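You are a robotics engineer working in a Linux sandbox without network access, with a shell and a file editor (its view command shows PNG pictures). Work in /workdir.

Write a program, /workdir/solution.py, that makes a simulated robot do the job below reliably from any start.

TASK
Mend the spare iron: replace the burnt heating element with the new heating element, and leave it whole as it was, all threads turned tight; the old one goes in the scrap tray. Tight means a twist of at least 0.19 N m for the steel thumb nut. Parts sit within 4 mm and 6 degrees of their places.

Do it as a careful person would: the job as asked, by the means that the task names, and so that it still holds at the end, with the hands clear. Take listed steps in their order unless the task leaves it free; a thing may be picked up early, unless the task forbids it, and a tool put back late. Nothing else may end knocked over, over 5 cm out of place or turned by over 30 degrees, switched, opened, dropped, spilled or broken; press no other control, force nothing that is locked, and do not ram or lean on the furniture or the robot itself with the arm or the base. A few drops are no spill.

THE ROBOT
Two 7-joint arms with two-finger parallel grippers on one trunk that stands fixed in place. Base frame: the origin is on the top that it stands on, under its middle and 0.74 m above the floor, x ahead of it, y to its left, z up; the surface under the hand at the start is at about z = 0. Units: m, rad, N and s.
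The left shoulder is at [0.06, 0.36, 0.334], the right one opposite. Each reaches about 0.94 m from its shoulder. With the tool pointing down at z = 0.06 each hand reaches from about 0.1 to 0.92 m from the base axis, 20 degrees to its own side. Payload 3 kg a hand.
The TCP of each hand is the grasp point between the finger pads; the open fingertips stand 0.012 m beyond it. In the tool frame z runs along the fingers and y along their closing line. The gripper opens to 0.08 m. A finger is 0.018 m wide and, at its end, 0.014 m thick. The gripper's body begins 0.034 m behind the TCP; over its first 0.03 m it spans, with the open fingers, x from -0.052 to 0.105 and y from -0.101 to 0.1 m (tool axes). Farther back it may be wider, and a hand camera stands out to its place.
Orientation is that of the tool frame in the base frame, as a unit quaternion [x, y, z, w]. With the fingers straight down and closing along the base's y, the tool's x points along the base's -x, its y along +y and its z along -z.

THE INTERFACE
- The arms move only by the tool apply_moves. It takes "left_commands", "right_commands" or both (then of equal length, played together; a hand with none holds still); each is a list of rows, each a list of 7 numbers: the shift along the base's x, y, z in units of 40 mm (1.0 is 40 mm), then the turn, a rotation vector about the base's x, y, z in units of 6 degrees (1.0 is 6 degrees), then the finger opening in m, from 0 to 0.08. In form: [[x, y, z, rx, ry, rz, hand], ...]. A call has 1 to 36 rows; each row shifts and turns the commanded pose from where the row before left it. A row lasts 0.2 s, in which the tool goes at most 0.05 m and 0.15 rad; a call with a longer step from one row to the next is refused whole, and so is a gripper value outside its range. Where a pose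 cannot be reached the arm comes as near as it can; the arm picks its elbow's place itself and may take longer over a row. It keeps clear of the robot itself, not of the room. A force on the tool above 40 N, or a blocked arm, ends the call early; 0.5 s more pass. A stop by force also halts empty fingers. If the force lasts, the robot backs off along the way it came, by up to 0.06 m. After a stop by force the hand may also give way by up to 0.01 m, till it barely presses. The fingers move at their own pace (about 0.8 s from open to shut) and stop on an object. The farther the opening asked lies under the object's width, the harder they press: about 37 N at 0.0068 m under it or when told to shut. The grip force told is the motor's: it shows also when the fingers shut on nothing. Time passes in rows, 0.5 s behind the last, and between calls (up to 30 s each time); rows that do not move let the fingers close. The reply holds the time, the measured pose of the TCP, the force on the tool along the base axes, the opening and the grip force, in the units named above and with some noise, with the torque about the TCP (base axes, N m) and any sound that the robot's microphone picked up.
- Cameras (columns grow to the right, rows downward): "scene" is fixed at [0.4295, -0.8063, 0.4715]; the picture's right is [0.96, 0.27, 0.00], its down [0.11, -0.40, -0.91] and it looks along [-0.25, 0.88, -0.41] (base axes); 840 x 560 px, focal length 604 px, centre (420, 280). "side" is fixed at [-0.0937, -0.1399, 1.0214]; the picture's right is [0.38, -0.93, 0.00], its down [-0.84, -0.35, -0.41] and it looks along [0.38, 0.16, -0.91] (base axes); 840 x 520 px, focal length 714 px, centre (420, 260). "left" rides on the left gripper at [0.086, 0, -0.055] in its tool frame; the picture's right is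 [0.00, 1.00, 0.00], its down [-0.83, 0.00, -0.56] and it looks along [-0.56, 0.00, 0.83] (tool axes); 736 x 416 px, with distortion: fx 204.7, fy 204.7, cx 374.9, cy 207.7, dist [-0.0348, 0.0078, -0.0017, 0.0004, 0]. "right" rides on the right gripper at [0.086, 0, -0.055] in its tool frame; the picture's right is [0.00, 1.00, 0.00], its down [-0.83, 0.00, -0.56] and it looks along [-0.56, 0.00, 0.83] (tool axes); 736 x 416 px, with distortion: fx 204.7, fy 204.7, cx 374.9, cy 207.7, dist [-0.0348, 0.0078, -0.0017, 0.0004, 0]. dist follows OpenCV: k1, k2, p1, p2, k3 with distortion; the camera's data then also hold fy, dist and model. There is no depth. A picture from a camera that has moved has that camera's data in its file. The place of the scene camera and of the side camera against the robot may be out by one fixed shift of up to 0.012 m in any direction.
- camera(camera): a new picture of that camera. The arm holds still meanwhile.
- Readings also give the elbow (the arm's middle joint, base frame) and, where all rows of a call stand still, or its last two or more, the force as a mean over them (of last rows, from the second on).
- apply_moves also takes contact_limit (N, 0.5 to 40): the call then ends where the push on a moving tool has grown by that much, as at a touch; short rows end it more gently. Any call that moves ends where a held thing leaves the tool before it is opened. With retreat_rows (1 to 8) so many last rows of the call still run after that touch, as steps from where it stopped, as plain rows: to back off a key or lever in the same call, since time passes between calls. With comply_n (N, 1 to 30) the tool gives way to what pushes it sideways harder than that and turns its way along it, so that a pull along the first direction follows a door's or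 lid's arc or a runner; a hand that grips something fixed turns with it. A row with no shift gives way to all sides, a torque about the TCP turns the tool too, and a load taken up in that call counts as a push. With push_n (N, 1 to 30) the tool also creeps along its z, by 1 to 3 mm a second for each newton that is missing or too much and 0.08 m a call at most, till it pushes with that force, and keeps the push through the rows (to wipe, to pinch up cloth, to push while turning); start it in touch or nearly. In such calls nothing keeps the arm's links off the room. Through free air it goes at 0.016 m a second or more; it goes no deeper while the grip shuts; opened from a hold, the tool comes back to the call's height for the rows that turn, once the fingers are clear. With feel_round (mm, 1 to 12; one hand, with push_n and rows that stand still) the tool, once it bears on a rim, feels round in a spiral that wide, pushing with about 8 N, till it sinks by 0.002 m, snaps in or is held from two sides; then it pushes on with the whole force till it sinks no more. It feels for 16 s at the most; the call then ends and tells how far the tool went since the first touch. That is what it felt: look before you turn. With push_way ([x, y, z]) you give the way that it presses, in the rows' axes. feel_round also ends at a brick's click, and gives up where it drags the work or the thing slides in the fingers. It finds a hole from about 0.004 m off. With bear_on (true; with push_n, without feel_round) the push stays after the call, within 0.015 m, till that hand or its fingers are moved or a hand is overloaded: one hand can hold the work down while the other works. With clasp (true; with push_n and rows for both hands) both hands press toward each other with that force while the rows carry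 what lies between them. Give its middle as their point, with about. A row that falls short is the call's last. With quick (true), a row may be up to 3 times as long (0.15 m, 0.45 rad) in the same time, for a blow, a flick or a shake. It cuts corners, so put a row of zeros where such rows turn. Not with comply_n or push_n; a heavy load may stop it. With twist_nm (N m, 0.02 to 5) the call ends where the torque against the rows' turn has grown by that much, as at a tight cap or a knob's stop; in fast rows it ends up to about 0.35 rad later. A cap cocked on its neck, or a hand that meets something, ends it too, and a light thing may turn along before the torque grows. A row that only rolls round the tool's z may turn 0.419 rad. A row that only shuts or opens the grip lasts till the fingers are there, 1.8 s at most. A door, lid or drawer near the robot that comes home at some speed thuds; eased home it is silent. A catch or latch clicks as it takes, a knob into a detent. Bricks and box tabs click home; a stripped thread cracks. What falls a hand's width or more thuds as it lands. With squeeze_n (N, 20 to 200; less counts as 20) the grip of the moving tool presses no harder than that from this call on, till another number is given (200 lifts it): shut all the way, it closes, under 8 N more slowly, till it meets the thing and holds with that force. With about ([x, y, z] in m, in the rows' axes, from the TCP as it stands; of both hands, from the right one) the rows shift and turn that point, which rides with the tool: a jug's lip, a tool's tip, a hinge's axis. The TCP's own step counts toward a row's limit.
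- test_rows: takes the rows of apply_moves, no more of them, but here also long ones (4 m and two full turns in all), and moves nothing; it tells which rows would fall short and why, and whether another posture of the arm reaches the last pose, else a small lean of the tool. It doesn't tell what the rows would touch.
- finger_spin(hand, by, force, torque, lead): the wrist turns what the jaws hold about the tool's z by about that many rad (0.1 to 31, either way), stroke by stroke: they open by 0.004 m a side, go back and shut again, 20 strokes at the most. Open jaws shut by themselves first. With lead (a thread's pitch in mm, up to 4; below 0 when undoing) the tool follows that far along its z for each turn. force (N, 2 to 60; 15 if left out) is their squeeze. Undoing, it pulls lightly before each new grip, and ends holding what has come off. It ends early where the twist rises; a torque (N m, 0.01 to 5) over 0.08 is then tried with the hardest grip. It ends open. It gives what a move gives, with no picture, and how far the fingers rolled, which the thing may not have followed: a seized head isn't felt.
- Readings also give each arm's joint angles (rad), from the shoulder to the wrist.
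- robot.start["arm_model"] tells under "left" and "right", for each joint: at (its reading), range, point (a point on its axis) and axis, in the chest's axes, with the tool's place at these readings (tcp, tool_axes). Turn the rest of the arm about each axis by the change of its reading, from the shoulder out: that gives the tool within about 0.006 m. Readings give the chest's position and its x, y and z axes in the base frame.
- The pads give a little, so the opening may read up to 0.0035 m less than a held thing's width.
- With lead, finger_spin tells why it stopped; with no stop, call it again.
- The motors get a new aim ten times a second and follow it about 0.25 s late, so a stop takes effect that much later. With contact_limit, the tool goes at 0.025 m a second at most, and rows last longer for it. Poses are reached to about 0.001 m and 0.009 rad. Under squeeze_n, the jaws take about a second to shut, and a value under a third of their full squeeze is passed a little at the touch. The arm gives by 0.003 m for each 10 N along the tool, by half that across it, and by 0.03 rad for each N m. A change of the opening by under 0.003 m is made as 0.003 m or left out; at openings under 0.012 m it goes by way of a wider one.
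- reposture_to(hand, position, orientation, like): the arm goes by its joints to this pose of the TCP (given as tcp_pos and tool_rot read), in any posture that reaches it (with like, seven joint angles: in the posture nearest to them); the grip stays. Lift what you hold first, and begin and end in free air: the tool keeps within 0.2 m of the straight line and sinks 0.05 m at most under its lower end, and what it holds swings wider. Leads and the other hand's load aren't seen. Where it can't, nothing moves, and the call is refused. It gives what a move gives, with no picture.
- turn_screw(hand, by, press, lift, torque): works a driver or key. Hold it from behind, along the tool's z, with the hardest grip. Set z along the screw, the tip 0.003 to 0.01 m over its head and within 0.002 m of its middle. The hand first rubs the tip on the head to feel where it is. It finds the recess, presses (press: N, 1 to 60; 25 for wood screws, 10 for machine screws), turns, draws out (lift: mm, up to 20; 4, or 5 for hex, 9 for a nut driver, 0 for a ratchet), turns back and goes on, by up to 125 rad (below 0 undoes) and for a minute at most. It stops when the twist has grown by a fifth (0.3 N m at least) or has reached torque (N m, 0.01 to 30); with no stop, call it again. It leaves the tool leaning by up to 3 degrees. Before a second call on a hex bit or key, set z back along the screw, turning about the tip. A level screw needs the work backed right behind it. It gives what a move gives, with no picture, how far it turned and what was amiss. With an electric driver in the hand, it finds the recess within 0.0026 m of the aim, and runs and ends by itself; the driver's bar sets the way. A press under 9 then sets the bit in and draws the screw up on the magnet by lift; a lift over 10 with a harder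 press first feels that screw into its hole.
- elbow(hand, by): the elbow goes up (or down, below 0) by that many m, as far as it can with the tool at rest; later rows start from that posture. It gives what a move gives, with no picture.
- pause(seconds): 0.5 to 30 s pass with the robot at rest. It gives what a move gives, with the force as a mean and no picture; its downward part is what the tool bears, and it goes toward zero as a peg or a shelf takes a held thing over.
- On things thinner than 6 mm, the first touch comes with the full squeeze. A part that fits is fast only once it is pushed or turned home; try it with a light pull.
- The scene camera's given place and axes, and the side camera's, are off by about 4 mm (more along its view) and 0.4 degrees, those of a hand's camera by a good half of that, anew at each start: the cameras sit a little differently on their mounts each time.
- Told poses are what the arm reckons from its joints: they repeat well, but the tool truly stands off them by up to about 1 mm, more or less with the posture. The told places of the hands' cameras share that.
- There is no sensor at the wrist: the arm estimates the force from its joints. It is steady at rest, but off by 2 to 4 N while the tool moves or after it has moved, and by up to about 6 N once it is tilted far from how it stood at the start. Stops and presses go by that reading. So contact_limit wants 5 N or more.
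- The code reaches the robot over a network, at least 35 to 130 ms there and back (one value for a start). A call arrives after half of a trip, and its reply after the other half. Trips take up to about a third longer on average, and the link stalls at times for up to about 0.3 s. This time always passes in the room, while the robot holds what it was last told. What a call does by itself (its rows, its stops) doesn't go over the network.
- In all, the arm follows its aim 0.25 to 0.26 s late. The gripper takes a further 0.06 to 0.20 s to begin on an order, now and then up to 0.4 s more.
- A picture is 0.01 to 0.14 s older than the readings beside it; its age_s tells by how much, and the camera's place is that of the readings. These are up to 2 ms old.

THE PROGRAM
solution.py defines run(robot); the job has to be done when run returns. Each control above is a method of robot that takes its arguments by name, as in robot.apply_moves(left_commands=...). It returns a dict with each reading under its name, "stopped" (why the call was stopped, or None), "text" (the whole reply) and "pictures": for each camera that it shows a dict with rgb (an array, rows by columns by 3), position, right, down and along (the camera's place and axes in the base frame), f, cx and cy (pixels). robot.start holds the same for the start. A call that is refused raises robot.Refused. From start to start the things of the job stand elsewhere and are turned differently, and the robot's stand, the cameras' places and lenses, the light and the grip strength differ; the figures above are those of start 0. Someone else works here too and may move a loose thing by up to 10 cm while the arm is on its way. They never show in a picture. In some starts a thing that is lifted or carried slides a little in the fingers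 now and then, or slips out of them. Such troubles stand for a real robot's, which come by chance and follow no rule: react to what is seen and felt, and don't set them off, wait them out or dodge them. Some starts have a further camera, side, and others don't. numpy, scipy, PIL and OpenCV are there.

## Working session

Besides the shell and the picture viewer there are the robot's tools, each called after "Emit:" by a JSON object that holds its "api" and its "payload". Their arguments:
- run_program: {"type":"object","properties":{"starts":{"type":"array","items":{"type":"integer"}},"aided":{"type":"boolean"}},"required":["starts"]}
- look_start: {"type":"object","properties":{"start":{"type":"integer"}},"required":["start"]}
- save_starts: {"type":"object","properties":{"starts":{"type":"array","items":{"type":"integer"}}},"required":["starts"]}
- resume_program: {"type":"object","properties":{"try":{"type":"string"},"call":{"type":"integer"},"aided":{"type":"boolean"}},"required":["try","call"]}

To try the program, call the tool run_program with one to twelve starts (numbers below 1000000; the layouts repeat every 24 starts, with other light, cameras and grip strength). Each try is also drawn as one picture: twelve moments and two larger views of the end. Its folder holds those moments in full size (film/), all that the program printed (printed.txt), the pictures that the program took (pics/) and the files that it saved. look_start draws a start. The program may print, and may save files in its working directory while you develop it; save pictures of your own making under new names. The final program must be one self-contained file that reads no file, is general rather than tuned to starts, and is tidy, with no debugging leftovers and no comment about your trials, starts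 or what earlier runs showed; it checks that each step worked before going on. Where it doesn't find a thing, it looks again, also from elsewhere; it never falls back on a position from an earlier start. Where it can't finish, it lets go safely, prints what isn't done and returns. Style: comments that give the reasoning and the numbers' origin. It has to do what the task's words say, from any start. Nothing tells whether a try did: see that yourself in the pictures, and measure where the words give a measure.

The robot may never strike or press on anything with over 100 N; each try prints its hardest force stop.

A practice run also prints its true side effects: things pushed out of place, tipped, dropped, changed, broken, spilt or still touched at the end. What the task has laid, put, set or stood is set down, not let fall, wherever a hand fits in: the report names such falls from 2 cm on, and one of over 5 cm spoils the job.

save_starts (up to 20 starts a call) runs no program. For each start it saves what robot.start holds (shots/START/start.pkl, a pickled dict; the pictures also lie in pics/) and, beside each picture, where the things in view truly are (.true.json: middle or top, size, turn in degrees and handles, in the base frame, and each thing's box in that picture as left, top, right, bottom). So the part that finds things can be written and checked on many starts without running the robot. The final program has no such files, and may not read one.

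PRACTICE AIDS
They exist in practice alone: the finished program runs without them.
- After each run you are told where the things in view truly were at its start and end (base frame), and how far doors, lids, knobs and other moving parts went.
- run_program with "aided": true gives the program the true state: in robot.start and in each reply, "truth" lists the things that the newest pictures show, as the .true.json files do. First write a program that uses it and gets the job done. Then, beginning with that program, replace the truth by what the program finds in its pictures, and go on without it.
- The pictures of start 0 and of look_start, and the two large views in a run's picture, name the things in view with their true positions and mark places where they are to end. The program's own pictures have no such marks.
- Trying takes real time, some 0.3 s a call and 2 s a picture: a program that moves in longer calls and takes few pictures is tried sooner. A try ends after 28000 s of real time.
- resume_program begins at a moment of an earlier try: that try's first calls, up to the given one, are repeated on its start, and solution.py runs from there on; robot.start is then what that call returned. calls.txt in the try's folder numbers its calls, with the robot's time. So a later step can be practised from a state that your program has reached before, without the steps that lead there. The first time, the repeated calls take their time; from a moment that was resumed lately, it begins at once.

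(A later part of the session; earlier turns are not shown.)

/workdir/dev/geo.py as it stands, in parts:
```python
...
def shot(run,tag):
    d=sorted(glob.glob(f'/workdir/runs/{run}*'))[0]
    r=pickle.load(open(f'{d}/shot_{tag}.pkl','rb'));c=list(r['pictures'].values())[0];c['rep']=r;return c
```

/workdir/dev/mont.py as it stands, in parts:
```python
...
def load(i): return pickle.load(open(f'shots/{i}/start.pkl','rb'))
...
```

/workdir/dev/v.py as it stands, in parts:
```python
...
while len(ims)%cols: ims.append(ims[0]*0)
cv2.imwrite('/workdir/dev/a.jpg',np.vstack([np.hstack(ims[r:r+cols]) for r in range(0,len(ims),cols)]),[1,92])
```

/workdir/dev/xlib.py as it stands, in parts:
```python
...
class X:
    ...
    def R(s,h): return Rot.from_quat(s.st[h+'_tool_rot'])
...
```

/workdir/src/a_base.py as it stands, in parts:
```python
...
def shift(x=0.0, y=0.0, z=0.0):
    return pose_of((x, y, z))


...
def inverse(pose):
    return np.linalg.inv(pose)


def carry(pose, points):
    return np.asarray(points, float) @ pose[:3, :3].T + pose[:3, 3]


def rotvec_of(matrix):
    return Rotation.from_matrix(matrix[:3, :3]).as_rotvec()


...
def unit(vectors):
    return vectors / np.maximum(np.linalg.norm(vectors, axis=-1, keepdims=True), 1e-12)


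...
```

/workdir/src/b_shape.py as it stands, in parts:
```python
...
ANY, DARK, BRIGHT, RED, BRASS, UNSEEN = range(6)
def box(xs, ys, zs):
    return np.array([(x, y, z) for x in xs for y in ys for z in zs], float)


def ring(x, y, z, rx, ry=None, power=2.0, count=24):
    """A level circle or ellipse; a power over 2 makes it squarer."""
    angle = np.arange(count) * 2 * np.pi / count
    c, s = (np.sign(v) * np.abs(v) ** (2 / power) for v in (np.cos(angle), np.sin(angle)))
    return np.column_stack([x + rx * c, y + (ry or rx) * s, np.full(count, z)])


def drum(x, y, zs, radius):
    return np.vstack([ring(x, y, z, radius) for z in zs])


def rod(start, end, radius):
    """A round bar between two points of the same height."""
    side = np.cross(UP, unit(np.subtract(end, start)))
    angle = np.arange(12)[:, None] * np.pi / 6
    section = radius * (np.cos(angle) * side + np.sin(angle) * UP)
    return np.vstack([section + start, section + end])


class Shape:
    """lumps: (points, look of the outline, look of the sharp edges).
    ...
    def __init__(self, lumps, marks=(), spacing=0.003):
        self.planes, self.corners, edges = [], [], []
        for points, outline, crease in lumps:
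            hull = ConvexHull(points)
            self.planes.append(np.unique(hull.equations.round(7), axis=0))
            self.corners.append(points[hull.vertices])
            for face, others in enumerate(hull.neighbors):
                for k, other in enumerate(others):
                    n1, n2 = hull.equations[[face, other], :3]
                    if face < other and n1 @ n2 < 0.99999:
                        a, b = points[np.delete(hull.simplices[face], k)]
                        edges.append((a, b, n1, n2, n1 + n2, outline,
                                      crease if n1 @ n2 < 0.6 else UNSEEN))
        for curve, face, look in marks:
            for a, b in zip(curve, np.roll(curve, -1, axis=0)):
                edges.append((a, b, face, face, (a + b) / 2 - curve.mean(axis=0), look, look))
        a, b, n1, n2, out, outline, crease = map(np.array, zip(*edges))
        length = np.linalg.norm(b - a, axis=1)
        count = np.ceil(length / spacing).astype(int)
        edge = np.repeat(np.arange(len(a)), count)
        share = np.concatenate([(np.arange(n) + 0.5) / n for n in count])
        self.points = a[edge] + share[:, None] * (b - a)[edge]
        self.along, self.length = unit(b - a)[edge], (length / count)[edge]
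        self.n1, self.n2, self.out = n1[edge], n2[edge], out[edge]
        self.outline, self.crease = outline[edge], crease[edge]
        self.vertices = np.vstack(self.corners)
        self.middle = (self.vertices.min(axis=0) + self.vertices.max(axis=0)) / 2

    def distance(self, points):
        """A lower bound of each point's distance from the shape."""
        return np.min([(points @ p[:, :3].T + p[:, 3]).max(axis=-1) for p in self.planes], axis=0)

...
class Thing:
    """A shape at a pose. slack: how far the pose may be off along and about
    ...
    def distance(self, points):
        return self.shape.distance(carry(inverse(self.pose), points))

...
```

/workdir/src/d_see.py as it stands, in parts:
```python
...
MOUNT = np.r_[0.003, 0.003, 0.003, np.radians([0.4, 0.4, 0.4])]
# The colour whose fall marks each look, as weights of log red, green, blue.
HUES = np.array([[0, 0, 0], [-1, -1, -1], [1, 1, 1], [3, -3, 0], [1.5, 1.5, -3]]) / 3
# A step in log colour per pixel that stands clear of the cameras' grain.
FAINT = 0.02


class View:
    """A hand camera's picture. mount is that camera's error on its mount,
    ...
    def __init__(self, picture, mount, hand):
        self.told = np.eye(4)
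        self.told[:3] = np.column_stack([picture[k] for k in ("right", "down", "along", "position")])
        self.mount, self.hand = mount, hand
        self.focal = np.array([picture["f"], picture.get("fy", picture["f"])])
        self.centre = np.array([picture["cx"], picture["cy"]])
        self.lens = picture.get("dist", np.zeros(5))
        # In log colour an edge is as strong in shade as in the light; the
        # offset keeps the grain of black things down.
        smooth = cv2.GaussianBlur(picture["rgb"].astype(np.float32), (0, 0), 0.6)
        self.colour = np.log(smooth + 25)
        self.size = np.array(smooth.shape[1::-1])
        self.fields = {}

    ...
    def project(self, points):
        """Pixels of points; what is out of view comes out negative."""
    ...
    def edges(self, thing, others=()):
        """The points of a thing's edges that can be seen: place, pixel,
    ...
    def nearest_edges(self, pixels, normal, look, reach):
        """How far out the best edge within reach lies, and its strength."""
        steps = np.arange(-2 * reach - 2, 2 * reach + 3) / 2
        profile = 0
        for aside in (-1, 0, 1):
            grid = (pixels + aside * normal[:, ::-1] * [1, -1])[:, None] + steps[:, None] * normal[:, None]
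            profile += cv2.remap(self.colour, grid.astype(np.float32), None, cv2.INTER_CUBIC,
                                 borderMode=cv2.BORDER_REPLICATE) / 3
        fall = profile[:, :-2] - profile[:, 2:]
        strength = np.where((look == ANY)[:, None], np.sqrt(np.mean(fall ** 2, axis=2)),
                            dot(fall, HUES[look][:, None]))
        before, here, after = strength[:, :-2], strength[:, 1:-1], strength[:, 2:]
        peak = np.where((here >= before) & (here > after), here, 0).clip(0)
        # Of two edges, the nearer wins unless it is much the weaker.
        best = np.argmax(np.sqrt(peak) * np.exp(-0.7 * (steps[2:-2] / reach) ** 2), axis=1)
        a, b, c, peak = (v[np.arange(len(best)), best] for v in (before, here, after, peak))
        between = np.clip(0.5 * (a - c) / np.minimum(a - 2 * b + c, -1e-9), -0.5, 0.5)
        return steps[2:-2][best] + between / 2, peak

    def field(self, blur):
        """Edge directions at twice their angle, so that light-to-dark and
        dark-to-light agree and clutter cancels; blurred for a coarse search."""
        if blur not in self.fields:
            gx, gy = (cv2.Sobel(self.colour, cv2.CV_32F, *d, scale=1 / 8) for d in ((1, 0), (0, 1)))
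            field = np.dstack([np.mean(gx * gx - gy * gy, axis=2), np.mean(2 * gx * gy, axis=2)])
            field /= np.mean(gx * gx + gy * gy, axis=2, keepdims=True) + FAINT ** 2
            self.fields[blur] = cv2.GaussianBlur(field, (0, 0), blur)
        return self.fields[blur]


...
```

```bash
cd /workdir; python3 - <<'E'
import sys;sys.path.insert(0,'dev')
from geo import *
from scipy.spatial.transform import Rotation as R
for run,tags in[('004','a c d0'),('005','h0 h1 h2 h3 n0park'),('009','hlow'),('012','k0 kpark e0 e1 e2 e3 e4'),('014','og oup')]:
  for t in tags.split():
    c=shot(run,t);s=c['rep'];h='left'
    Rm=R.from_quat(s[h+'_tool_rot']).as_matrix()
    print(run,t,s[h+'_tcp_pos'],np.round(Rm.T@(np.array(c['position'])-s[h+'_tcp_pos'])*1000,1),np.round(Rm.T@c['along'],4),np.round(Rm.T@c['right'],4))
E
```

```text
Traceback (most recent call last):
  File "<stdin>", line 7, in <module>
KeyError: 'left_tool_rot'
```

```bash
cd /workdir; python3 - <<'E'
import sys;sys.path.insert(0,'dev')
from geo import *
from scipy.spatial.transform import Rotation as R
c=shot('004','a');print(c['rep'].keys()); print(c['rep'].get('text','')[:600])
for run,tags in[('009','hlow'),('010','c0 c1 c2 c3 c4'),('012','k0 kpark e0 e1 e2 e3 e4'),('014','og oup')]:
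  for t in tags.split():
    c=shot(run,t);s=c['rep'];h='left'
    Rm=R.from_quat(s[h+'_tool_rot']).as_matrix()
    print(run,t,s[h+'_tcp_pos'],np.round(Rm.T@(np.array(c['position'])-s[h+'_tcp_pos'])*1000,1),np.round(Rm.T@c['along'],4),np.round(Rm.T@c['right'],4))
E
```

```text
dict_keys(['stopped', 'taken', 'truth', 'pictures'])

009 hlow [0.5301, 0.3706, 0.0796] [ 84.9   0.4 -56.1] [-0.5624 -0.      0.8269] [6.e-04 1.e+00 5.e-04]
010 c0 [0.2342, -0.0406, 0.1647] [ 84.9   0.1 -55.9] [-5.625e-01  5.000e-04  8.269e-01] [0.0025 1.     0.0011]
010 c1 [0.2354, -0.0402, 0.1652] [ 84.7   0.2 -55.4] [-0.5643  0.0019  0.8255] [ 2.8e-03  1.0e+00 -2.0e-04]
010 c2 [0.2354, -0.0406, 0.1655] [ 85.3   0.3 -55.9] [-0.5628  0.0024  0.8265] [ 0.001   1.     -0.0023]
010 c3 [0.2353, -0.0404, 0.1177] [ 84.9   0.3 -55.9] [-5.627e-01  1.000e-04  8.266e-01] [1.5e-03 1.0e+00 9.0e-04]
010 c4 [0.2903, -0.0403, 0.12] [ 85.4   0.1 -55.9] [-5.625e-01  2.000e-04  8.268e-01] [1.5e-03 1.0e+00 7.0e-04]
012 k0 [0.2352, -0.0407, 0.1701] [ 84.5  -0.1 -55.9] [-0.5624  0.0013  0.8269] [ 1.4e-03  1.0e+00 -5.0e-04]
012 kpark [0.4348, 0.3701, 0.1285] [ 85.    0.3 -55.8] [-5.629e-01 -8.000e-04  8.265e-01] [-2.e-04  1.e+00  8.e-04]
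012 e0 [0.2358, -0.0397, 0.1648] [ 85.2   0.3 -56.2] [-0.5613 -0.0019  0.8276] [8.0e-04 1.0e+00 2.7e-03]
012 e1 [0.2347, -0.0207, 0.1649] [ 85.4  -0.1 -55.8] [-0.5637  0.002   0.826 ] [3.7e-03 1.0e+00 1.0e-04]
012 e2 [0.2345, -0.0401, 0.1649] [ 84.8   0.1 -55.7] [-0.5625  0.0022  0.8268] [ 2.6e-03  1.0e+00 -8.0e-04]
012 e3 [0.235, 0.1008, 0.0998] [ 85.    0.3 -55.8] [-0.5638  0.002   0.8259] [ 0.0013  1.     -0.0016]
012 e4 [0.2351, 0.0449, 0.1643] [ 85.    0.4 -55.9] [-0.5619 -0.0015  0.8273] [-5.0e-04  1.0e+00  1.5e-03]
014 og [0.2557, 0.0377, 0.0463] [ 85.2   0.4 -55.7] [-0.561  -0.0016  0.8278] [6.0e-04 1.0e+00 2.3e-03]
014 oup [0.2554, 0.0374, 0.182] [ 85.2   0.3 -55.8] [-0.5615 -0.001   0.8275] [6.0e-04 1.0e+00 1.7e-03]
```

```bash
cd /workdir; cat > src/c_parts.py <<'E'
# ---------------------------------------------------------------------------
# The things of the job. The iron's parts are drawn where they sit in the
# whole iron: the origin is on the bench under the middle of its mat, and the
# nose points along -y.
# ---------------------------------------------------------------------------

STUDS = (0.058, -0.040)      # y of the rear and of the front stud
STUD_TOP = 0.141


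def mirrored(profile, z):
    """The outline with these (y, half width) pairs at height z."""
    return np.array([(side * half, y, z) for y, half in profile for side in (-1, 1)])


MAT = Shape([(box((-0.0775, 0.0775), (-0.13, 0.13), (0.0, 0.008)), DARK, UNSEEN)])


def gripper(opening):
    """The hand in its tool frame."""
    lumps = [box((-0.026, 0.026), (-0.101, 0.101), (-0.105, -0.034)),     # body
             box((-0.052, -0.026), (-0.018, 0.018), (-0.08, -0.044)),     # plug box
             box((0.026, 0.105), (-0.014, 0.014), (-0.09, -0.043)),       # camera
             drum(0, 0, (-0.26, -0.105), 0.05)]                           # wrist
    for side in (-1, 1):
        inner = side * opening / 2
        lumps.append(box((-0.009, 0.009), (inner, inner + side * 0.014), (-0.004, 0.014)))
        lumps.append(np.vstack([
            box((-0.009, 0.009), (inner + side * 0.004, inner + side * 0.016), (-0.002,)),
            box((-0.014, 0.014), (inner + side * 0.012, inner + side * 0.036), (-0.034,))]))
    return lumps


E
cat > dev/lib.py <<'E'
import sys,glob,pickle
sys.path.insert(0,'/workdir/dev')
from geo import shot,start,things
exec(''.join(open(f).read() for f in sorted(glob.glob('/workdir/src/[a-d]_*.py'))),globals())
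CAMT=np.eye(4);CAMT[:3]=np.column_stack([[0,1,0],[-0.8269,0,-0.5624],[-0.5624,0,0.8269],[0.085,0.0003,-0.0559]])
def mkview(c,mount,w=None):
    if w is None: w=c.get('rep',{}).get('left_gripper_width',0.05)
    v=View(c,mount,None); v.tool=v.told@inverse(CAMT)
    ls=gripper(w); ls=ls[:1]+ls[4:]
    v.hand=Thing(Shape([(l,UNSEEN,UNSEEN) for l in ls],spacing=1),v.tool); v.rgb=c['rgb']; return v
COL={ANY:(0,255,255),DARK:(0,255,0),BRIGHT:(255,255,0),RED:(255,0,0),BRASS:(255,0,255)}
def draw(v,ths,others=(),sc=3,crop=None,pad=12,tag=''):
    E=[v.edges(t,[o for o in (*ths,*others) if o is not t]) for t in ths]
    px=np.vstack([e[1] for e in E]);lk=np.concatenate([e[3] for e in E])
    if crop is None:
        if len(px)==0: crop=(0,0,736,416)
        else: crop=(*np.maximum(px.min(0)-pad,0).astype(int),*np.minimum(px.max(0)+pad,[736,416]).astype(int))
    if sc>20: sc=sc/max(crop[2]-crop[0],crop[3]-crop[1])
    im=cv2.resize(v.rgb[crop[1]:crop[3],crop[0]:crop[2],::-1],None,fx=sc,fy=sc,interpolation=cv2.INTER_CUBIC)
    im=(255*(im/255.)**0.75).astype(np.uint8)
    for p,l in zip(px,lk):
        q=((p-crop[:2]+.5)*sc-.5); cv2.circle(im,(int(round(q[0])),int(round(q[1]))),1,COL[l],-1)
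    cv2.putText(im,str(tag),(3,14),0,.5,(0,255,255))
    return im
def sheet(ims,cols=2,f='a'):
    H=max(i.shape[0] for i in ims);W=max(i.shape[1] for i in ims)
    ims=[np.pad(i,((0,H-i.shape[0]),(0,W-i.shape[1]),(0,0))) for i in ims]
    while len(ims)%cols: ims.append(ims[0]*0)
    cv2.imwrite(f'/workdir/dev/{f}.jpg',np.vstack([np.hstack(ims[r:r+cols]) for r in range(0,len(ims),cols)]),[1,90])
def ortho(v,pose,xs,ys,z,res=0.0003,grid=0.01):
    # rows = x, cols = y in the frame `pose`
    X,Y=np.meshgrid(np.arange(xs[0],xs[1],res),np.arange(ys[0],ys[1],res),indexing='ij')
    px=v.project(carry(pose,np.stack([X,Y,X*0+z],-1))).astype(np.float32)
    im=cv2.remap(v.rgb[:,:,::-1].copy(),px,None,cv2.INTER_CUBIC); im=(255*(im/255.)**0.7).astype(np.uint8)
    for x in np.arange(np.ceil(xs[0]/grid),xs[1]/grid):
        for y in np.arange(np.ceil(ys[0]/grid),ys[1]/grid):
            cv2.circle(im,(int(round((y*grid-ys[0])/res)),int(round((x*grid-xs[0])/res))),2 if x%5==0 and y%5==0 else 1,(0,0,255) if x==0 or y==0 else (0,255,0),-1)
    return im
def show(T): return np.round(T[:3,3]*1000,1).tolist(),np.round(np.degrees(rotvec_of(T)),2).tolist()
E
cat > dev/t1.py <<'E'
from lib import *
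import time
for run,tags in[('005','h0 h1 h2'),('010','c0 c1 c2'),('012','e0 e1 e2'),('012','e0 e1 e2 e3 e4')]:
    m=np.zeros(6);vs=[mkview(shot(run,t),m,0.08) for t in tags.split()]
    mat=Thing(MAT,shift(.235,-.05),FLAT);t=time.time()
    fit(vs,[mat],mount=True,reaches=(6,4,3,2,2,2)); print(show(mat.pose),np.round(m[:3]*1000,2),np.round(np.degrees(m[3:]),2),mat.match,time.time()-t)
sheet([draw(v,[mat],sc=700) for v in vs[:4]])
E
cd dev; python3 t1.py
```

```text
([234.9, -50.0, -0.1], [-0.11, 0.02, 0.18]) [-0.74 -0.34 -2.65] [ 0.05 -0.15 -0.07] 0.7773660919968375 0.04032087326049805
([234.9, -50.0, -0.0], [-0.15, -0.02, 0.21]) [-0.66 -0.84 -2.76] [-0.03 -0.15 -0.1 ] 0.7970783215374352 0.04153633117675781
([234.8, -49.8, -0.0], [-0.19, -0.01, 0.11]) [-1.07 -0.62 -2.65] [-0.01 -0.11  0.06] 0.9646024835988374 0.03929543495178223
([234.9, -49.9, -0.1], [-0.22, 0.05, 0.06]) [-0.6  -0.17 -2.51] [ 0.09 -0.19  0.05] 0.92440667937524 0.0641021728515625
```

View /workdir/dev/a.jpg

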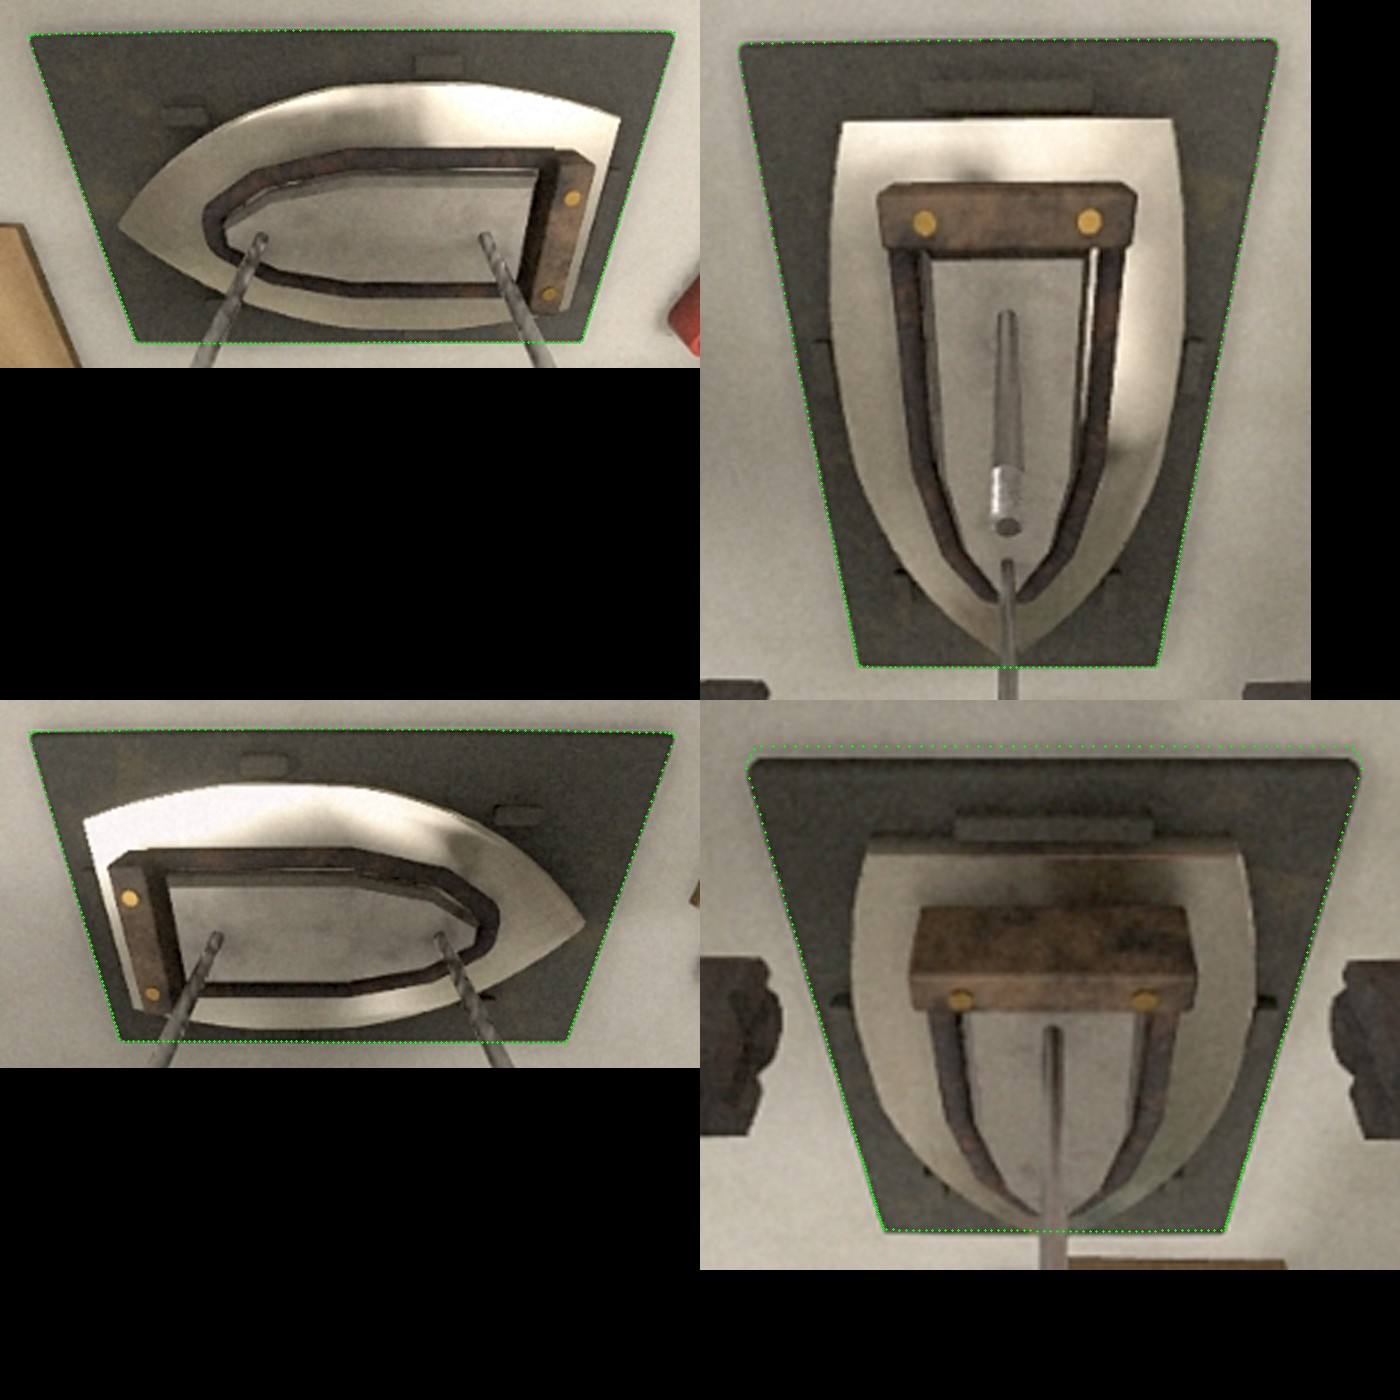

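```bash
cd /workdir; python3 - <<'E'
s=open('src/d_see.py').read()
s=s.replace('''        # In log colour an edge is as strong in shade as in the light; the
        # offset keeps the grain of black things down.
        smooth = cv2.GaussianBlur(picture["rgb"].astype(np.float32), (0, 0), 0.6)
        self.colour = np.log(smooth + 25)
        self.size = np.array(smooth.shape[1::-1])
''','''        self.colour = cv2.GaussianBlur(picture["rgb"].astype(np.float32), (0, 0), 0.6)
        self.size = np.array(self.colour.shape[1::-1])
''')
s=s.replace('''        peak = np.where((here >= before) & (here > after), here, 0).clip(0)
''','''        peak = np.where((here >= before) & (here > after), here, 0).clip(0)
        peak /= profile[:, 2:-2].mean(axis=2) + BLACK
''')
s=s.replace('''            gx, gy = (cv2.Sobel(self.colour, cv2.CV_32F, *d, scale=1 / 8) for d in ((1, 0), (0, 1)))
''','''            level = np.log(self.colour + BLACK)
            gx, gy = (cv2.Sobel(level, cv2.CV_32F, *d, scale=1 / 8) for d in ((1, 0), (0, 1)))
''')
s=s.replace('''as weights of log red''','''as weights of red''').replace('''# A step in log colour per pixel that stands clear of the cameras' grain.
FAINT = 0.02
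''','''# Contrast is taken as a share of the brightness, so that it is the same in
# shade; BLACK is added to that, or the grain of dark things would count.
BLACK = 25
FAINT = 0.02      # contrast per pixel that just stands clear of the grain
''')
open('src/d_see.py','w').write(s)
E
cat > dev/bundle.py <<'E'
from lib import *
from scipy.spatial import cKDTree
def bundle(groups,make,P,free,mount,freemount=False,reaches=(5,4,3,2,2,2),sig=0.003,verbose=True):
    """groups: list of (views, {name:pose}); make(P)->{name:Shape}"""
    P=dict(P);P0=dict(P)
    for reach in reaches:
        S=make(P);per=[make({**P,k:P[k]+.0003}) for k in free]
        J=[];r=[];w=[]
        for vs,poses in groups:
            for v in vs:
                cam=v.pose
                for n in poses:
                    ths={k:Thing(S[k],poses[k]) for k in poses};rest=[t for k,t in ths.items() if k!=n]
                    pts,px,nm,lk,ln=v.edges(ths[n],rest)
                    if len(pts)<3: continue
                    off,st=v.nearest_edges(px,nm,lk,reach)
                    j=np.zeros((len(pts),len(free)+6))
                    for i,S2 in enumerate(per):
                        if S2[n].vertices.shape==S[n].vertices.shape and S2[n].points.shape==S[n].points.shape and np.array_equal(S2[n].points,S[n].points): continue
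                        _,p2,n2,l2,_=v.edges(Thing(S2[n],poses[n]))
                        d,ix=cKDTree(np.c_[p2,n2*8,l2*5]).query(np.c_[px,nm*8,lk*5])
                        j[:,i]=np.where(d<5,np.clip(dot(p2[ix]-px,unit(nm+n2[ix])),-1.5,1.5),0)/.0003
                    pull=np.column_stack([dot(v.project(pts+1e-5*a)-px,nm) for a in np.eye(3)])*1e5;pull[np.abs(pull).max(1)>1e5]=0
                    if freemount:
                        j[:,-6:-3]=-pull@cam[:3,:3];j[:,-3:]=-np.cross(pts-cam[:3,3],pull)@cam[:3,:3]
                    J.append(j);r.append(off);w.append(st**4/(st**4+FAINT**4)*ln/8)
        J,r,w=map(np.concatenate,(J,r,w));miss=r
        sl=np.r_[[sig]*len(free),MOUNT];mv=np.r_[[P[k]-P0[k] for k in free],mount*freemount]
        for sc in(1,.5,.3,.25):
            say=w/(1+(miss/(sc*reach))**2)**2;H=(J.T*say)@J+np.diag(sl**-2.)
            st=np.linalg.solve(H,J.T@(say*r)-mv/sl**2);miss=r-J@st
        for i,k in enumerate(free):P[k]+=st[i]
        mount+=st[-6:]
    sd=np.sqrt(np.diag(np.linalg.inv(H)))*.4
    if verbose:
        print(' '.join(f'{k}={P[k]*1000:.1f}({sd[i]*1000:.1f})' for i,k in enumerate(free)))
        print('mount',np.round(mount[:3]*1000,2),np.round(np.degrees(mount[3:]),2),'rms',np.sqrt(np.sum(say*miss**2)/say.sum()).round(3),'inl',(say.sum()/w.sum()).round(2))
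    return P
def views(spec,m,w=None): return [mkview(shot(run,t),m,w) for run,tags in spec for t in tags.split()]
IRON=shift(.235,-.05)
E
cat > dev/t1.py <<'E'
from bundle import *
m=np.zeros(6)
vs=views([('012','e0 e1 e2 e3 e4'),('013','o0 o1'),('010','c0 c1 c2 c3 c4')],m)
def make(P):
    return {'mat':Shape([(box((P['x']-P['a'],P['x']+P['a']),(P['y']-P['b'],P['y']+P['b']),(P['z0'],P['z1'])),DARK,UNSEEN)]+[(drum(P['x'],P['y']+y,(0.03,P['st']),P['sr']),ANY,UNSEEN) for y in (P['s0'],P['s1'])])}
P=dict(x=0,y=0,a=.0775,b=.13,z0=0.002,z1=.008,st=.141,sr=.0025,s0=.058,s1=-.04)
P=bundle([(vs,{'mat':IRON})],make,P,'x y z0 z1 st sr s0 s1'.split(),m,True)
P=bundle([(vs,{'mat':IRON})],make,P,'x y a b z0 z1 st sr s0 s1'.split(),m,True)
np.save('m0.npy',m)
v=views([('012','e0 e2')],m);c=views([('010','c0 c2')],m)
sheet([ortho(v[0],IRON,(-.07,.07),(-.12,.12),.016,.00028),ortho(v[0],IRON,(-.07,.07),(-.12,.12),.030,.00028),ortho(c[0],IRON,(-.07,.07),(-.12,.12),.018,.00028),ortho(c[1],IRON,(-.07,.07),(-.12,.12),.018,.00028)])
E
cd dev; python3 t1.py
```

```text
x=-0.1(0.0) y=-0.3(0.0) z0=1.4(0.2) z1=5.4(0.1) st=140.1(0.1) sr=2.9(0.0) s0=58.4(0.0) s1=-39.5(0.0)
mount [-0.62 -1.42  0.15] [ 0.16 -0.2   0.08] rms 0.198 inl 0.66
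x=-0.1(0.0) y=-0.2(0.0) a=77.0(0.0) b=129.3(0.1) z0=0.8(0.2) z1=6.4(0.1) st=139.9(0.1) sr=2.9(0.0) s0=58.1(0.0) s1=-39.5(0.1)
mount [-0.64 -1.65  0.45] [ 0.05 -0.2   0.07] rms 0.195 inl 0.68
```

View /workdir/dev/a.jpg

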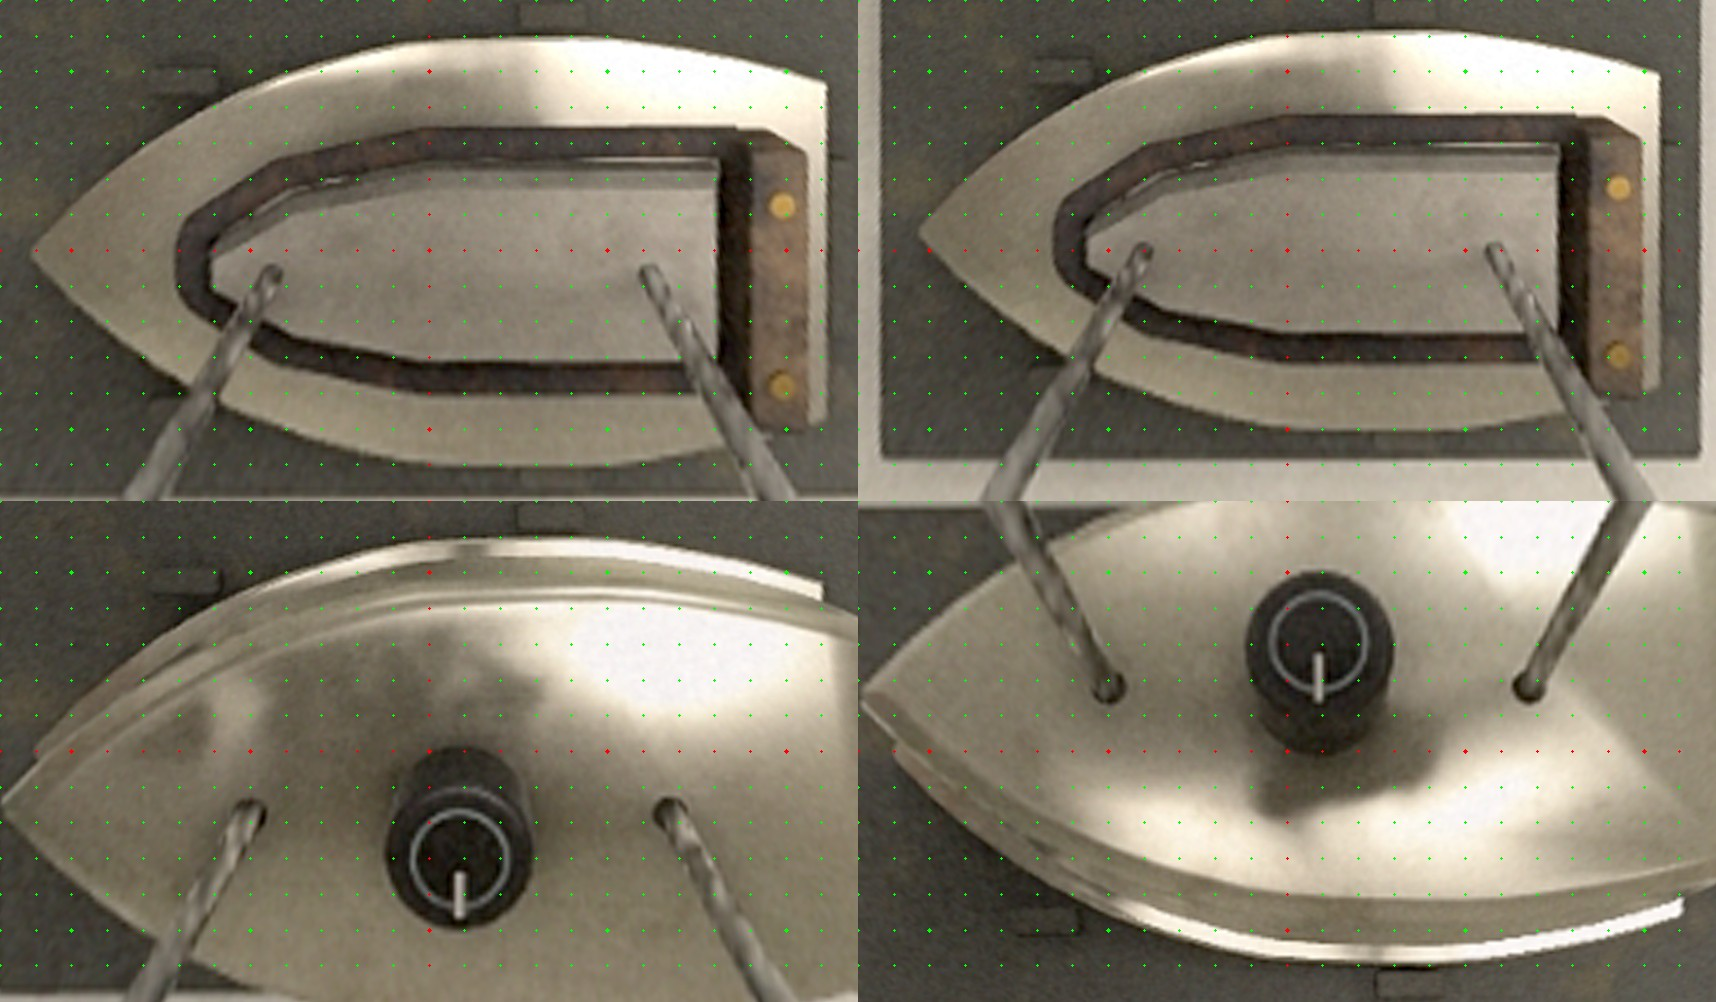

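```bash
cd /workdir/dev; cat > t2.py <<'E'
from bundle import *
m=np.load('m0.npy')
h=views([('005','h0 h1 h2'),('006','hg'),('004','c'),('009','hpark')],m,0.05)
def crop(v,c,s): return (255*(cv2.resize(v.rgb[c[1]:c[3],c[0]:c[2],::-1],None,fx=s,fy=s,interpolation=cv2.INTER_CUBIC)/255.)**.55).astype(np.uint8)
sheet([ortho(h[0],IRON,(-.05,.04),(-.08,.10),.126,.00022),ortho(h[2],IRON,(-.04,.05),(-.08,.10),.126,.00022),ortho(h[1],IRON,(-.045,.045),(-.08,.10),.126,.00022),ortho(h[0],IRON,(-.04,.05),(-.08,.10),.052,.00022),ortho(h[4],IRON,(-.06,.03),(-.08,.10),.143,.00022),crop(h[5],(300,90,460,290),2.1)])
E
python3 t2.py
```

```text
(no output)
```

View /workdir/dev/a.jpg

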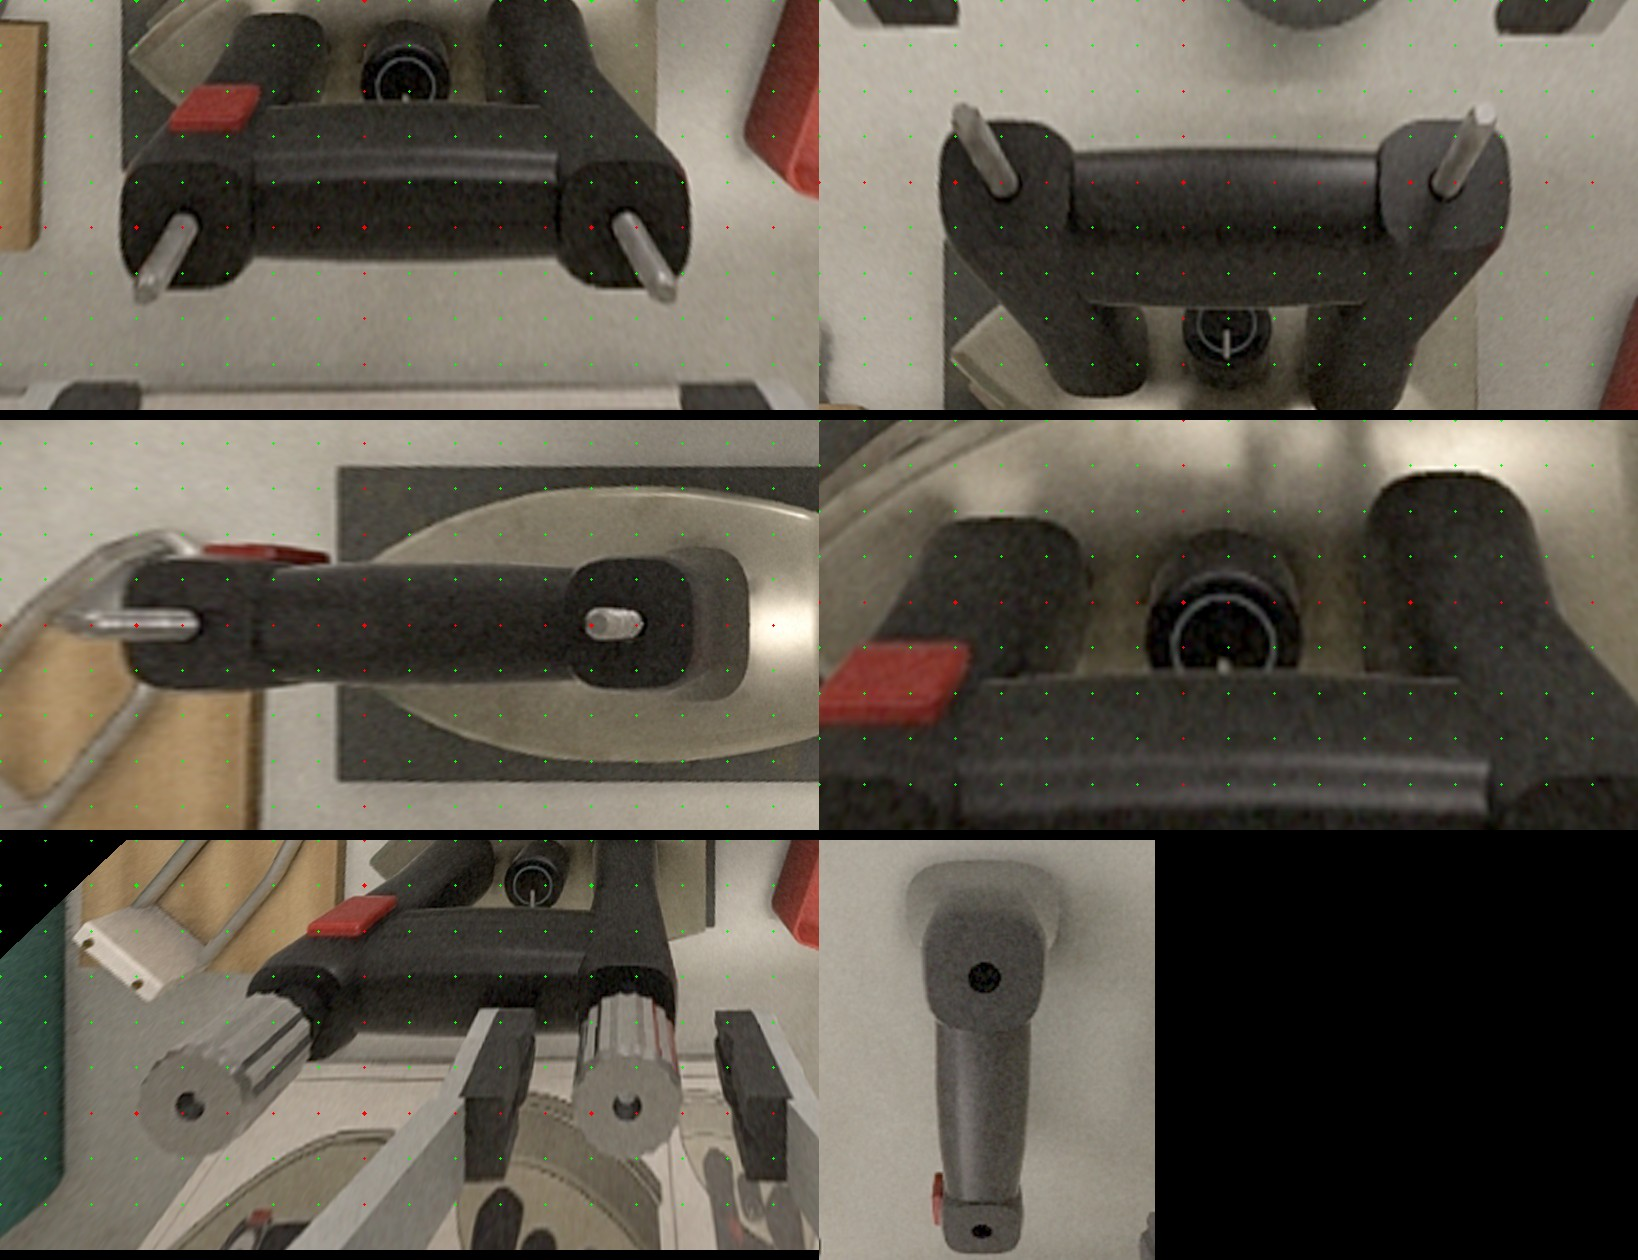

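```bash
cd /workdir; python3 - <<'E'
s=open('src/b_shape.py').read()
s=s.replace('''        self.outline, self.crease = outline[edge], crease[edge]
''','''        # Where two lumps join there is no edge to see.
        inward = 0.0005 * (self.n1 - self.n2)
        joint = np.minimum(self.distance(self.points + inward), self.distance(self.points - inward)) < -1e-5
        self.outline, self.crease = (np.where(joint, UNSEEN, look[edge]) for look in (outline, crease))
''')
open('src/b_shape.py','w').write(s)
E
cd dev; cat > t3.py <<'E'
from bundle import *
import json
m=np.load('m0.npy')
SY=[-.1,-.08,-.06,-.04,-.02,0,.025,.05,.08]
def prof(P,k,ys,y0,y1): return [(P[k+'n'],0.0005)]+[(y,P[f'{k}{i}']) for i,y in enumerate(ys)]+[(P[k+'h'],P[k+'w'])]
CY=[-.085,-.06,-.04,-.02,0,.025,.05,.08]
def make(P):
    S={}
    S['mat']=Shape([(box((-P['a'],P['a']),(-P['b'],P['b']),(P['z0'],P['z1'])),DARK,UNSEEN)])
    sp=prof(P,'s',SY,0,0)
    rib=[(P['rh'],P['rw']),(0,P['rw']),(-.038,P['r1']),(P['rn'],.003)]
    S['sole']=Shape([(np.vstack([mirrored(sp,P['sz0']),mirrored(sp,P['sz1'])]),BRIGHT,UNSEEN),(np.vstack([mirrored(rib,P['sz1']),mirrored(rib,P['rz'])]),UNSEEN,UNSEEN)]+[(drum(0,y,z,r),ANY,UNSEEN) for y in(P['y0'],P['y1']) for z,r in(((.026,.12),P['sr']),((.12,P['st']),P['tr']))])
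    cp=prof(P,'c',CY,0,0)
    def sc(k,z): 
        o=mirrored(cp,z);o[:,0]*=1-P[k+'x']/.055;o[:,1]=.02+(o[:,1]-.02)*(1-P[k+'y']/.1)+P[k+'o'];return o
    S['cover']=Shape([(np.vstack([mirrored(cp,.018),sc('m',P['mz']),sc('t',.052)]),ANY,UNSEEN),(np.vstack([ring(0,P['ky'],.052,P['kr0']),ring(0,P['ky'],P['kz'],P['kr1'])]),DARK,UNSEEN)],
        [(ring(0,y,.052,P['hr'],count=12),UP,ANY) for y in(P['y0'],P['y1'])]+[(ring(0,P['ky'],P['kz'],P['ko']),UP,BRIGHT),(ring(0,P['ky'],P['kz'],P['ki']),UP,DARK)])
    L=[]
    for k,y in(('R',P['y0']),('F',P['y1'])):
        rs=[ring(0,y,z,P[f'{k}x{i}'],P[f'{k}y{i}'],power=3.4+P['pw']*300) for i,z in enumerate((.052,P['pz1'],P['pz2'],P['pz3']))]
        L+=[(np.vstack(rs[:2]),DARK,UNSEEN),(np.vstack(rs[1:]),DARK,UNSEEN)]
    def sec(y,k): 
        r=ring(0,0,0,P['bx']*k,P['bz']*k,power=2.3+P['bp']*300);return np.column_stack([r[:,0],r[:,2]+y,r[:,1]+P['bc']])
    k=1-P['bk']/.015
    L+=[(np.vstack([sec(-.032,k),sec(-.01,.75+k/4),sec(.009,1),sec(.028,.75+k/4),sec(.05,k)]),DARK,UNSEEN),(box((P['lx'],-.014),(P['ly0'],P['ly1']),(P['lz0'],P['lz1'])),RED,UNSEEN)]
    S['handle']=Shape(L,[(ring(0,y,P['pz3'],P['br'],count=12),UP,DARK) for y in(P['y0'],P['y1'])])
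    for n,y in(('n0',P['y0']),('n1',P['y1'])):
        S[n]=Shape([(np.vstack([ring(0,y,.126,P['nr']),ring(0,y,P['nz'],P['nr1'])]),ANY,ANY)],[(ring(0,y,P['nz'],P['nb'],count=12),UP,DARK)],spacing=.002)
    bl=box((-P['ex'],P['ex']),(P['ey0'],P['ey1']),(.016,P['ez']))
    line=[(P['t0'],.082),(P['t0'],P['u0']),(P['t1'],P['u1']),(P['t2'],P['u2'])];line=line+[(-x,y) for x,y in line[::-1]]
    S['el']=Shape([(bl,ANY,ANY)]+[(rod((*a,P['tz']),(*b,P['tz']),P['tr_']),ANY,UNSEEN) for a,b in zip(line,line[1:])],[(ring(s*P['dx'],P['dy'],P['ez'],P['dr'],count=12),UP,BRASS) for s in(-1,1)])
    return S
P=dict(a=77,b=129.3,z0=.8,z1=6.4,sn=-111,sh=111,sw=47,sz0=12,sz1=16,rh=77,rw=25,r1=17,rn=-58,rz=26,y0=58.2,y1=-39.6,sr=2.6,tr=3,st=140.5,
 cn=-102,ch=108,cw=43,mx=2,my=2,mo=0,mz=46,tx=5,ty=5,to=0,ky=9,kr0=15.5,kr1=15,kz=70,hr=4.5,ko=10.5,ki=9,
 pw=0,pz1=85,pz2=110,pz3=126,bx=15,bz=12,bp=0,bc=109,bk=1.5,lx=-18,ly0=-49,ly1=-31,lz0=97,lz1=113,br=4,nr=12.4,nr1=12,nz=143,nb=3.2,
 ex=37,ey0=80,ey1=95,ez=42,t0=31,u0=0,t1=23,u1=-40,t2=6,u2=-64,tz=20,tr_=4,dx=24.5,dy=88,dr=3)
for i,v in enumerate([11,28,41,51,57,59.5,60,59.5,55]):P[f's{i}']=v
for i,v in enumerate([16,34,44,50,53.5,54.5,54,50]):P[f'c{i}']=v
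for k,xs,ys in(('R',(27.5,18,17,14),(18.5,15,16,14)),('F',(17.5,15,16,14),(18.5,15,16,14))):
    for i in range(4):P[f'{k}x{i}']=xs[i];P[f'{k}y{i}']=ys[i]
P={k:v/1000 for k,v in P.items()}
G=lambda names:{n:IRON for n in names.split()}
ge=(views([('012','e0 e1 e2 e3 e4'),('013','o0 o1')],m,.05),G('mat sole el'))
gc=(views([('010','c0 c1 c2 c3 c4'),('012','k0 k1 k2')],m,.06),G('mat sole cover'))
gh=(views([('005','h0 h1 h2 h3'),('006','hg')],m,.06),G('mat sole cover handle'))
gn=(views([('004','a b c')],m,.05),G('mat sole cover handle n0 n1'))
if __name__=='__main__':
    P=bundle([ge],make,P,'sn sh sw sz0 sz1 s0 s1 s2 s3 s4 s5 s6 s7 s8 sr tr ex ey0 ey1 ez t0 u0 t1 u1 t2 u2 tz tr_ dx dy dr'.split(),m,reaches=(4,3,2,2),sig=.002)
    P=bundle([gc],make,P,'cn ch cw mx my mo mz tx ty to ky kr0 kr1 kz hr ko ki c0 c1 c2 c3 c4 c5 c6 c7'.split(),m,reaches=(4,3,2,2),sig=.002)
    P=bundle([gh,gn],make,P,[k for k in P if k[0] in'RF']+'pw pz1 pz2 pz3 bx bz bp bc bk lx ly0 ly1 lz0 lz1 nr nr1 nz nb'.split(),m,reaches=(4,3,2,2),sig=.002)
    json.dump(P,open('P.json','w'))
    S=make(P);D=lambda g,i,s=600:draw(g[0][i],[Thing(S[k],p) for k,p in g[1].items()],sc=s)
    sheet([D(ge,0),D(ge,1),D(gc,0),D(gc,1),D(gc,5),D(gh,0),D(gh,4),D(gn,1),D(gn,2)],3)
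E
time python3 t3.py
```

```text
sn=-111.1(0.2) sh=110.5(0.1) sw=47.1(0.1) sz0=16.5(0.2) sz1=17.0(0.1) s0=12.3(0.2) s1=28.9(0.1) s2=41.1(0.1) s3=49.6(0.1) s4=55.5(0.1) s5=58.9(0.1) s6=59.7(0.1) s7=59.5(0.1) s8=55.1(0.1) sr=2.9(0.0) tr=2.8(0.0) ex=34.4(0.1) ey0=80.6(0.1) ey1=94.6(0.0) ez=41.2(0.1) t0=32.0(0.0) u0=-0.1(0.3) t1=23.3(0.1) u1=-40.3(0.3) t2=7.6(0.2) u2=-63.8(0.1) tz=22.2(0.1) tr_=4.5(0.0) dx=22.2(0.1) dy=87.4(0.1) dr=2.9(0.1)
mount [-0.64 -1.65  0.45] [ 0.05 -0.2   0.07] rms 0.231 inl 0.6
cn=-102.7(0.3) ch=110.3(0.1) cw=43.1(0.1) mx=2.1(0.1) my=1.8(0.1) mo=-1.3(0.1) mz=47.8(0.3) tx=3.5(0.1) ty=5.0(0.1) to=-0.3(0.1) ky=8.9(0.0) kr0=16.0(0.2) kr1=15.2(0.1) kz=69.8(0.1) hr=4.1(0.1) ko=10.5(0.0) ki=9.2(0.0) c0=17.4(0.2) c1=34.7(0.1) c2=44.4(0.1) c3=50.9(0.1) c4=54.6(0.1) c5=55.9(0.1) c6=54.3(0.1) c7=50.3(0.1)
mount [-0.64 -1.65  0.45] [ 0.05 -0.2   0.07] rms 0.252 inl 0.52
Rx0=29.2(0.1) Ry0=18.7(0.1) Rx1=16.0(0.2) Ry1=14.3(0.2) Rx2=16.1(0.1) Ry2=15.4(0.1) Rx3=14.6(0.0) Ry3=14.9(0.1) Fx0=19.1(0.1) Fy0=18.7(0.1) Fx1=15.5(0.3) Fy1=14.7(0.4) Fx2=16.2(0.2) Fy2=15.9(0.4) Fx3=14.7(0.1) Fy3=14.9(0.1) pw=-0.6(0.2) pz1=84.5(0.6) pz2=110.5(0.6) pz3=125.0(0.1) bx=15.7(0.1) bz=11.5(0.5) bp=0.3(0.5) bc=109.5(0.1) bk=1.9(0.2) lx=-18.8(0.1) ly0=-47.7(0.2) ly1=-31.3(0.3) lz0=102.5(0.3) lz1=116.2(0.3) nr=12.5(0.1) nr1=11.8(0.0) nz=142.2(0.0) nb=3.3(0.1)
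mount [-0.64 -1.65  0.45] [ 0.05 -0.2   0.07] rms 0.259 inl 0.51
real	0m27.294s
user	0m49.560s
sys	0m0.319s
```

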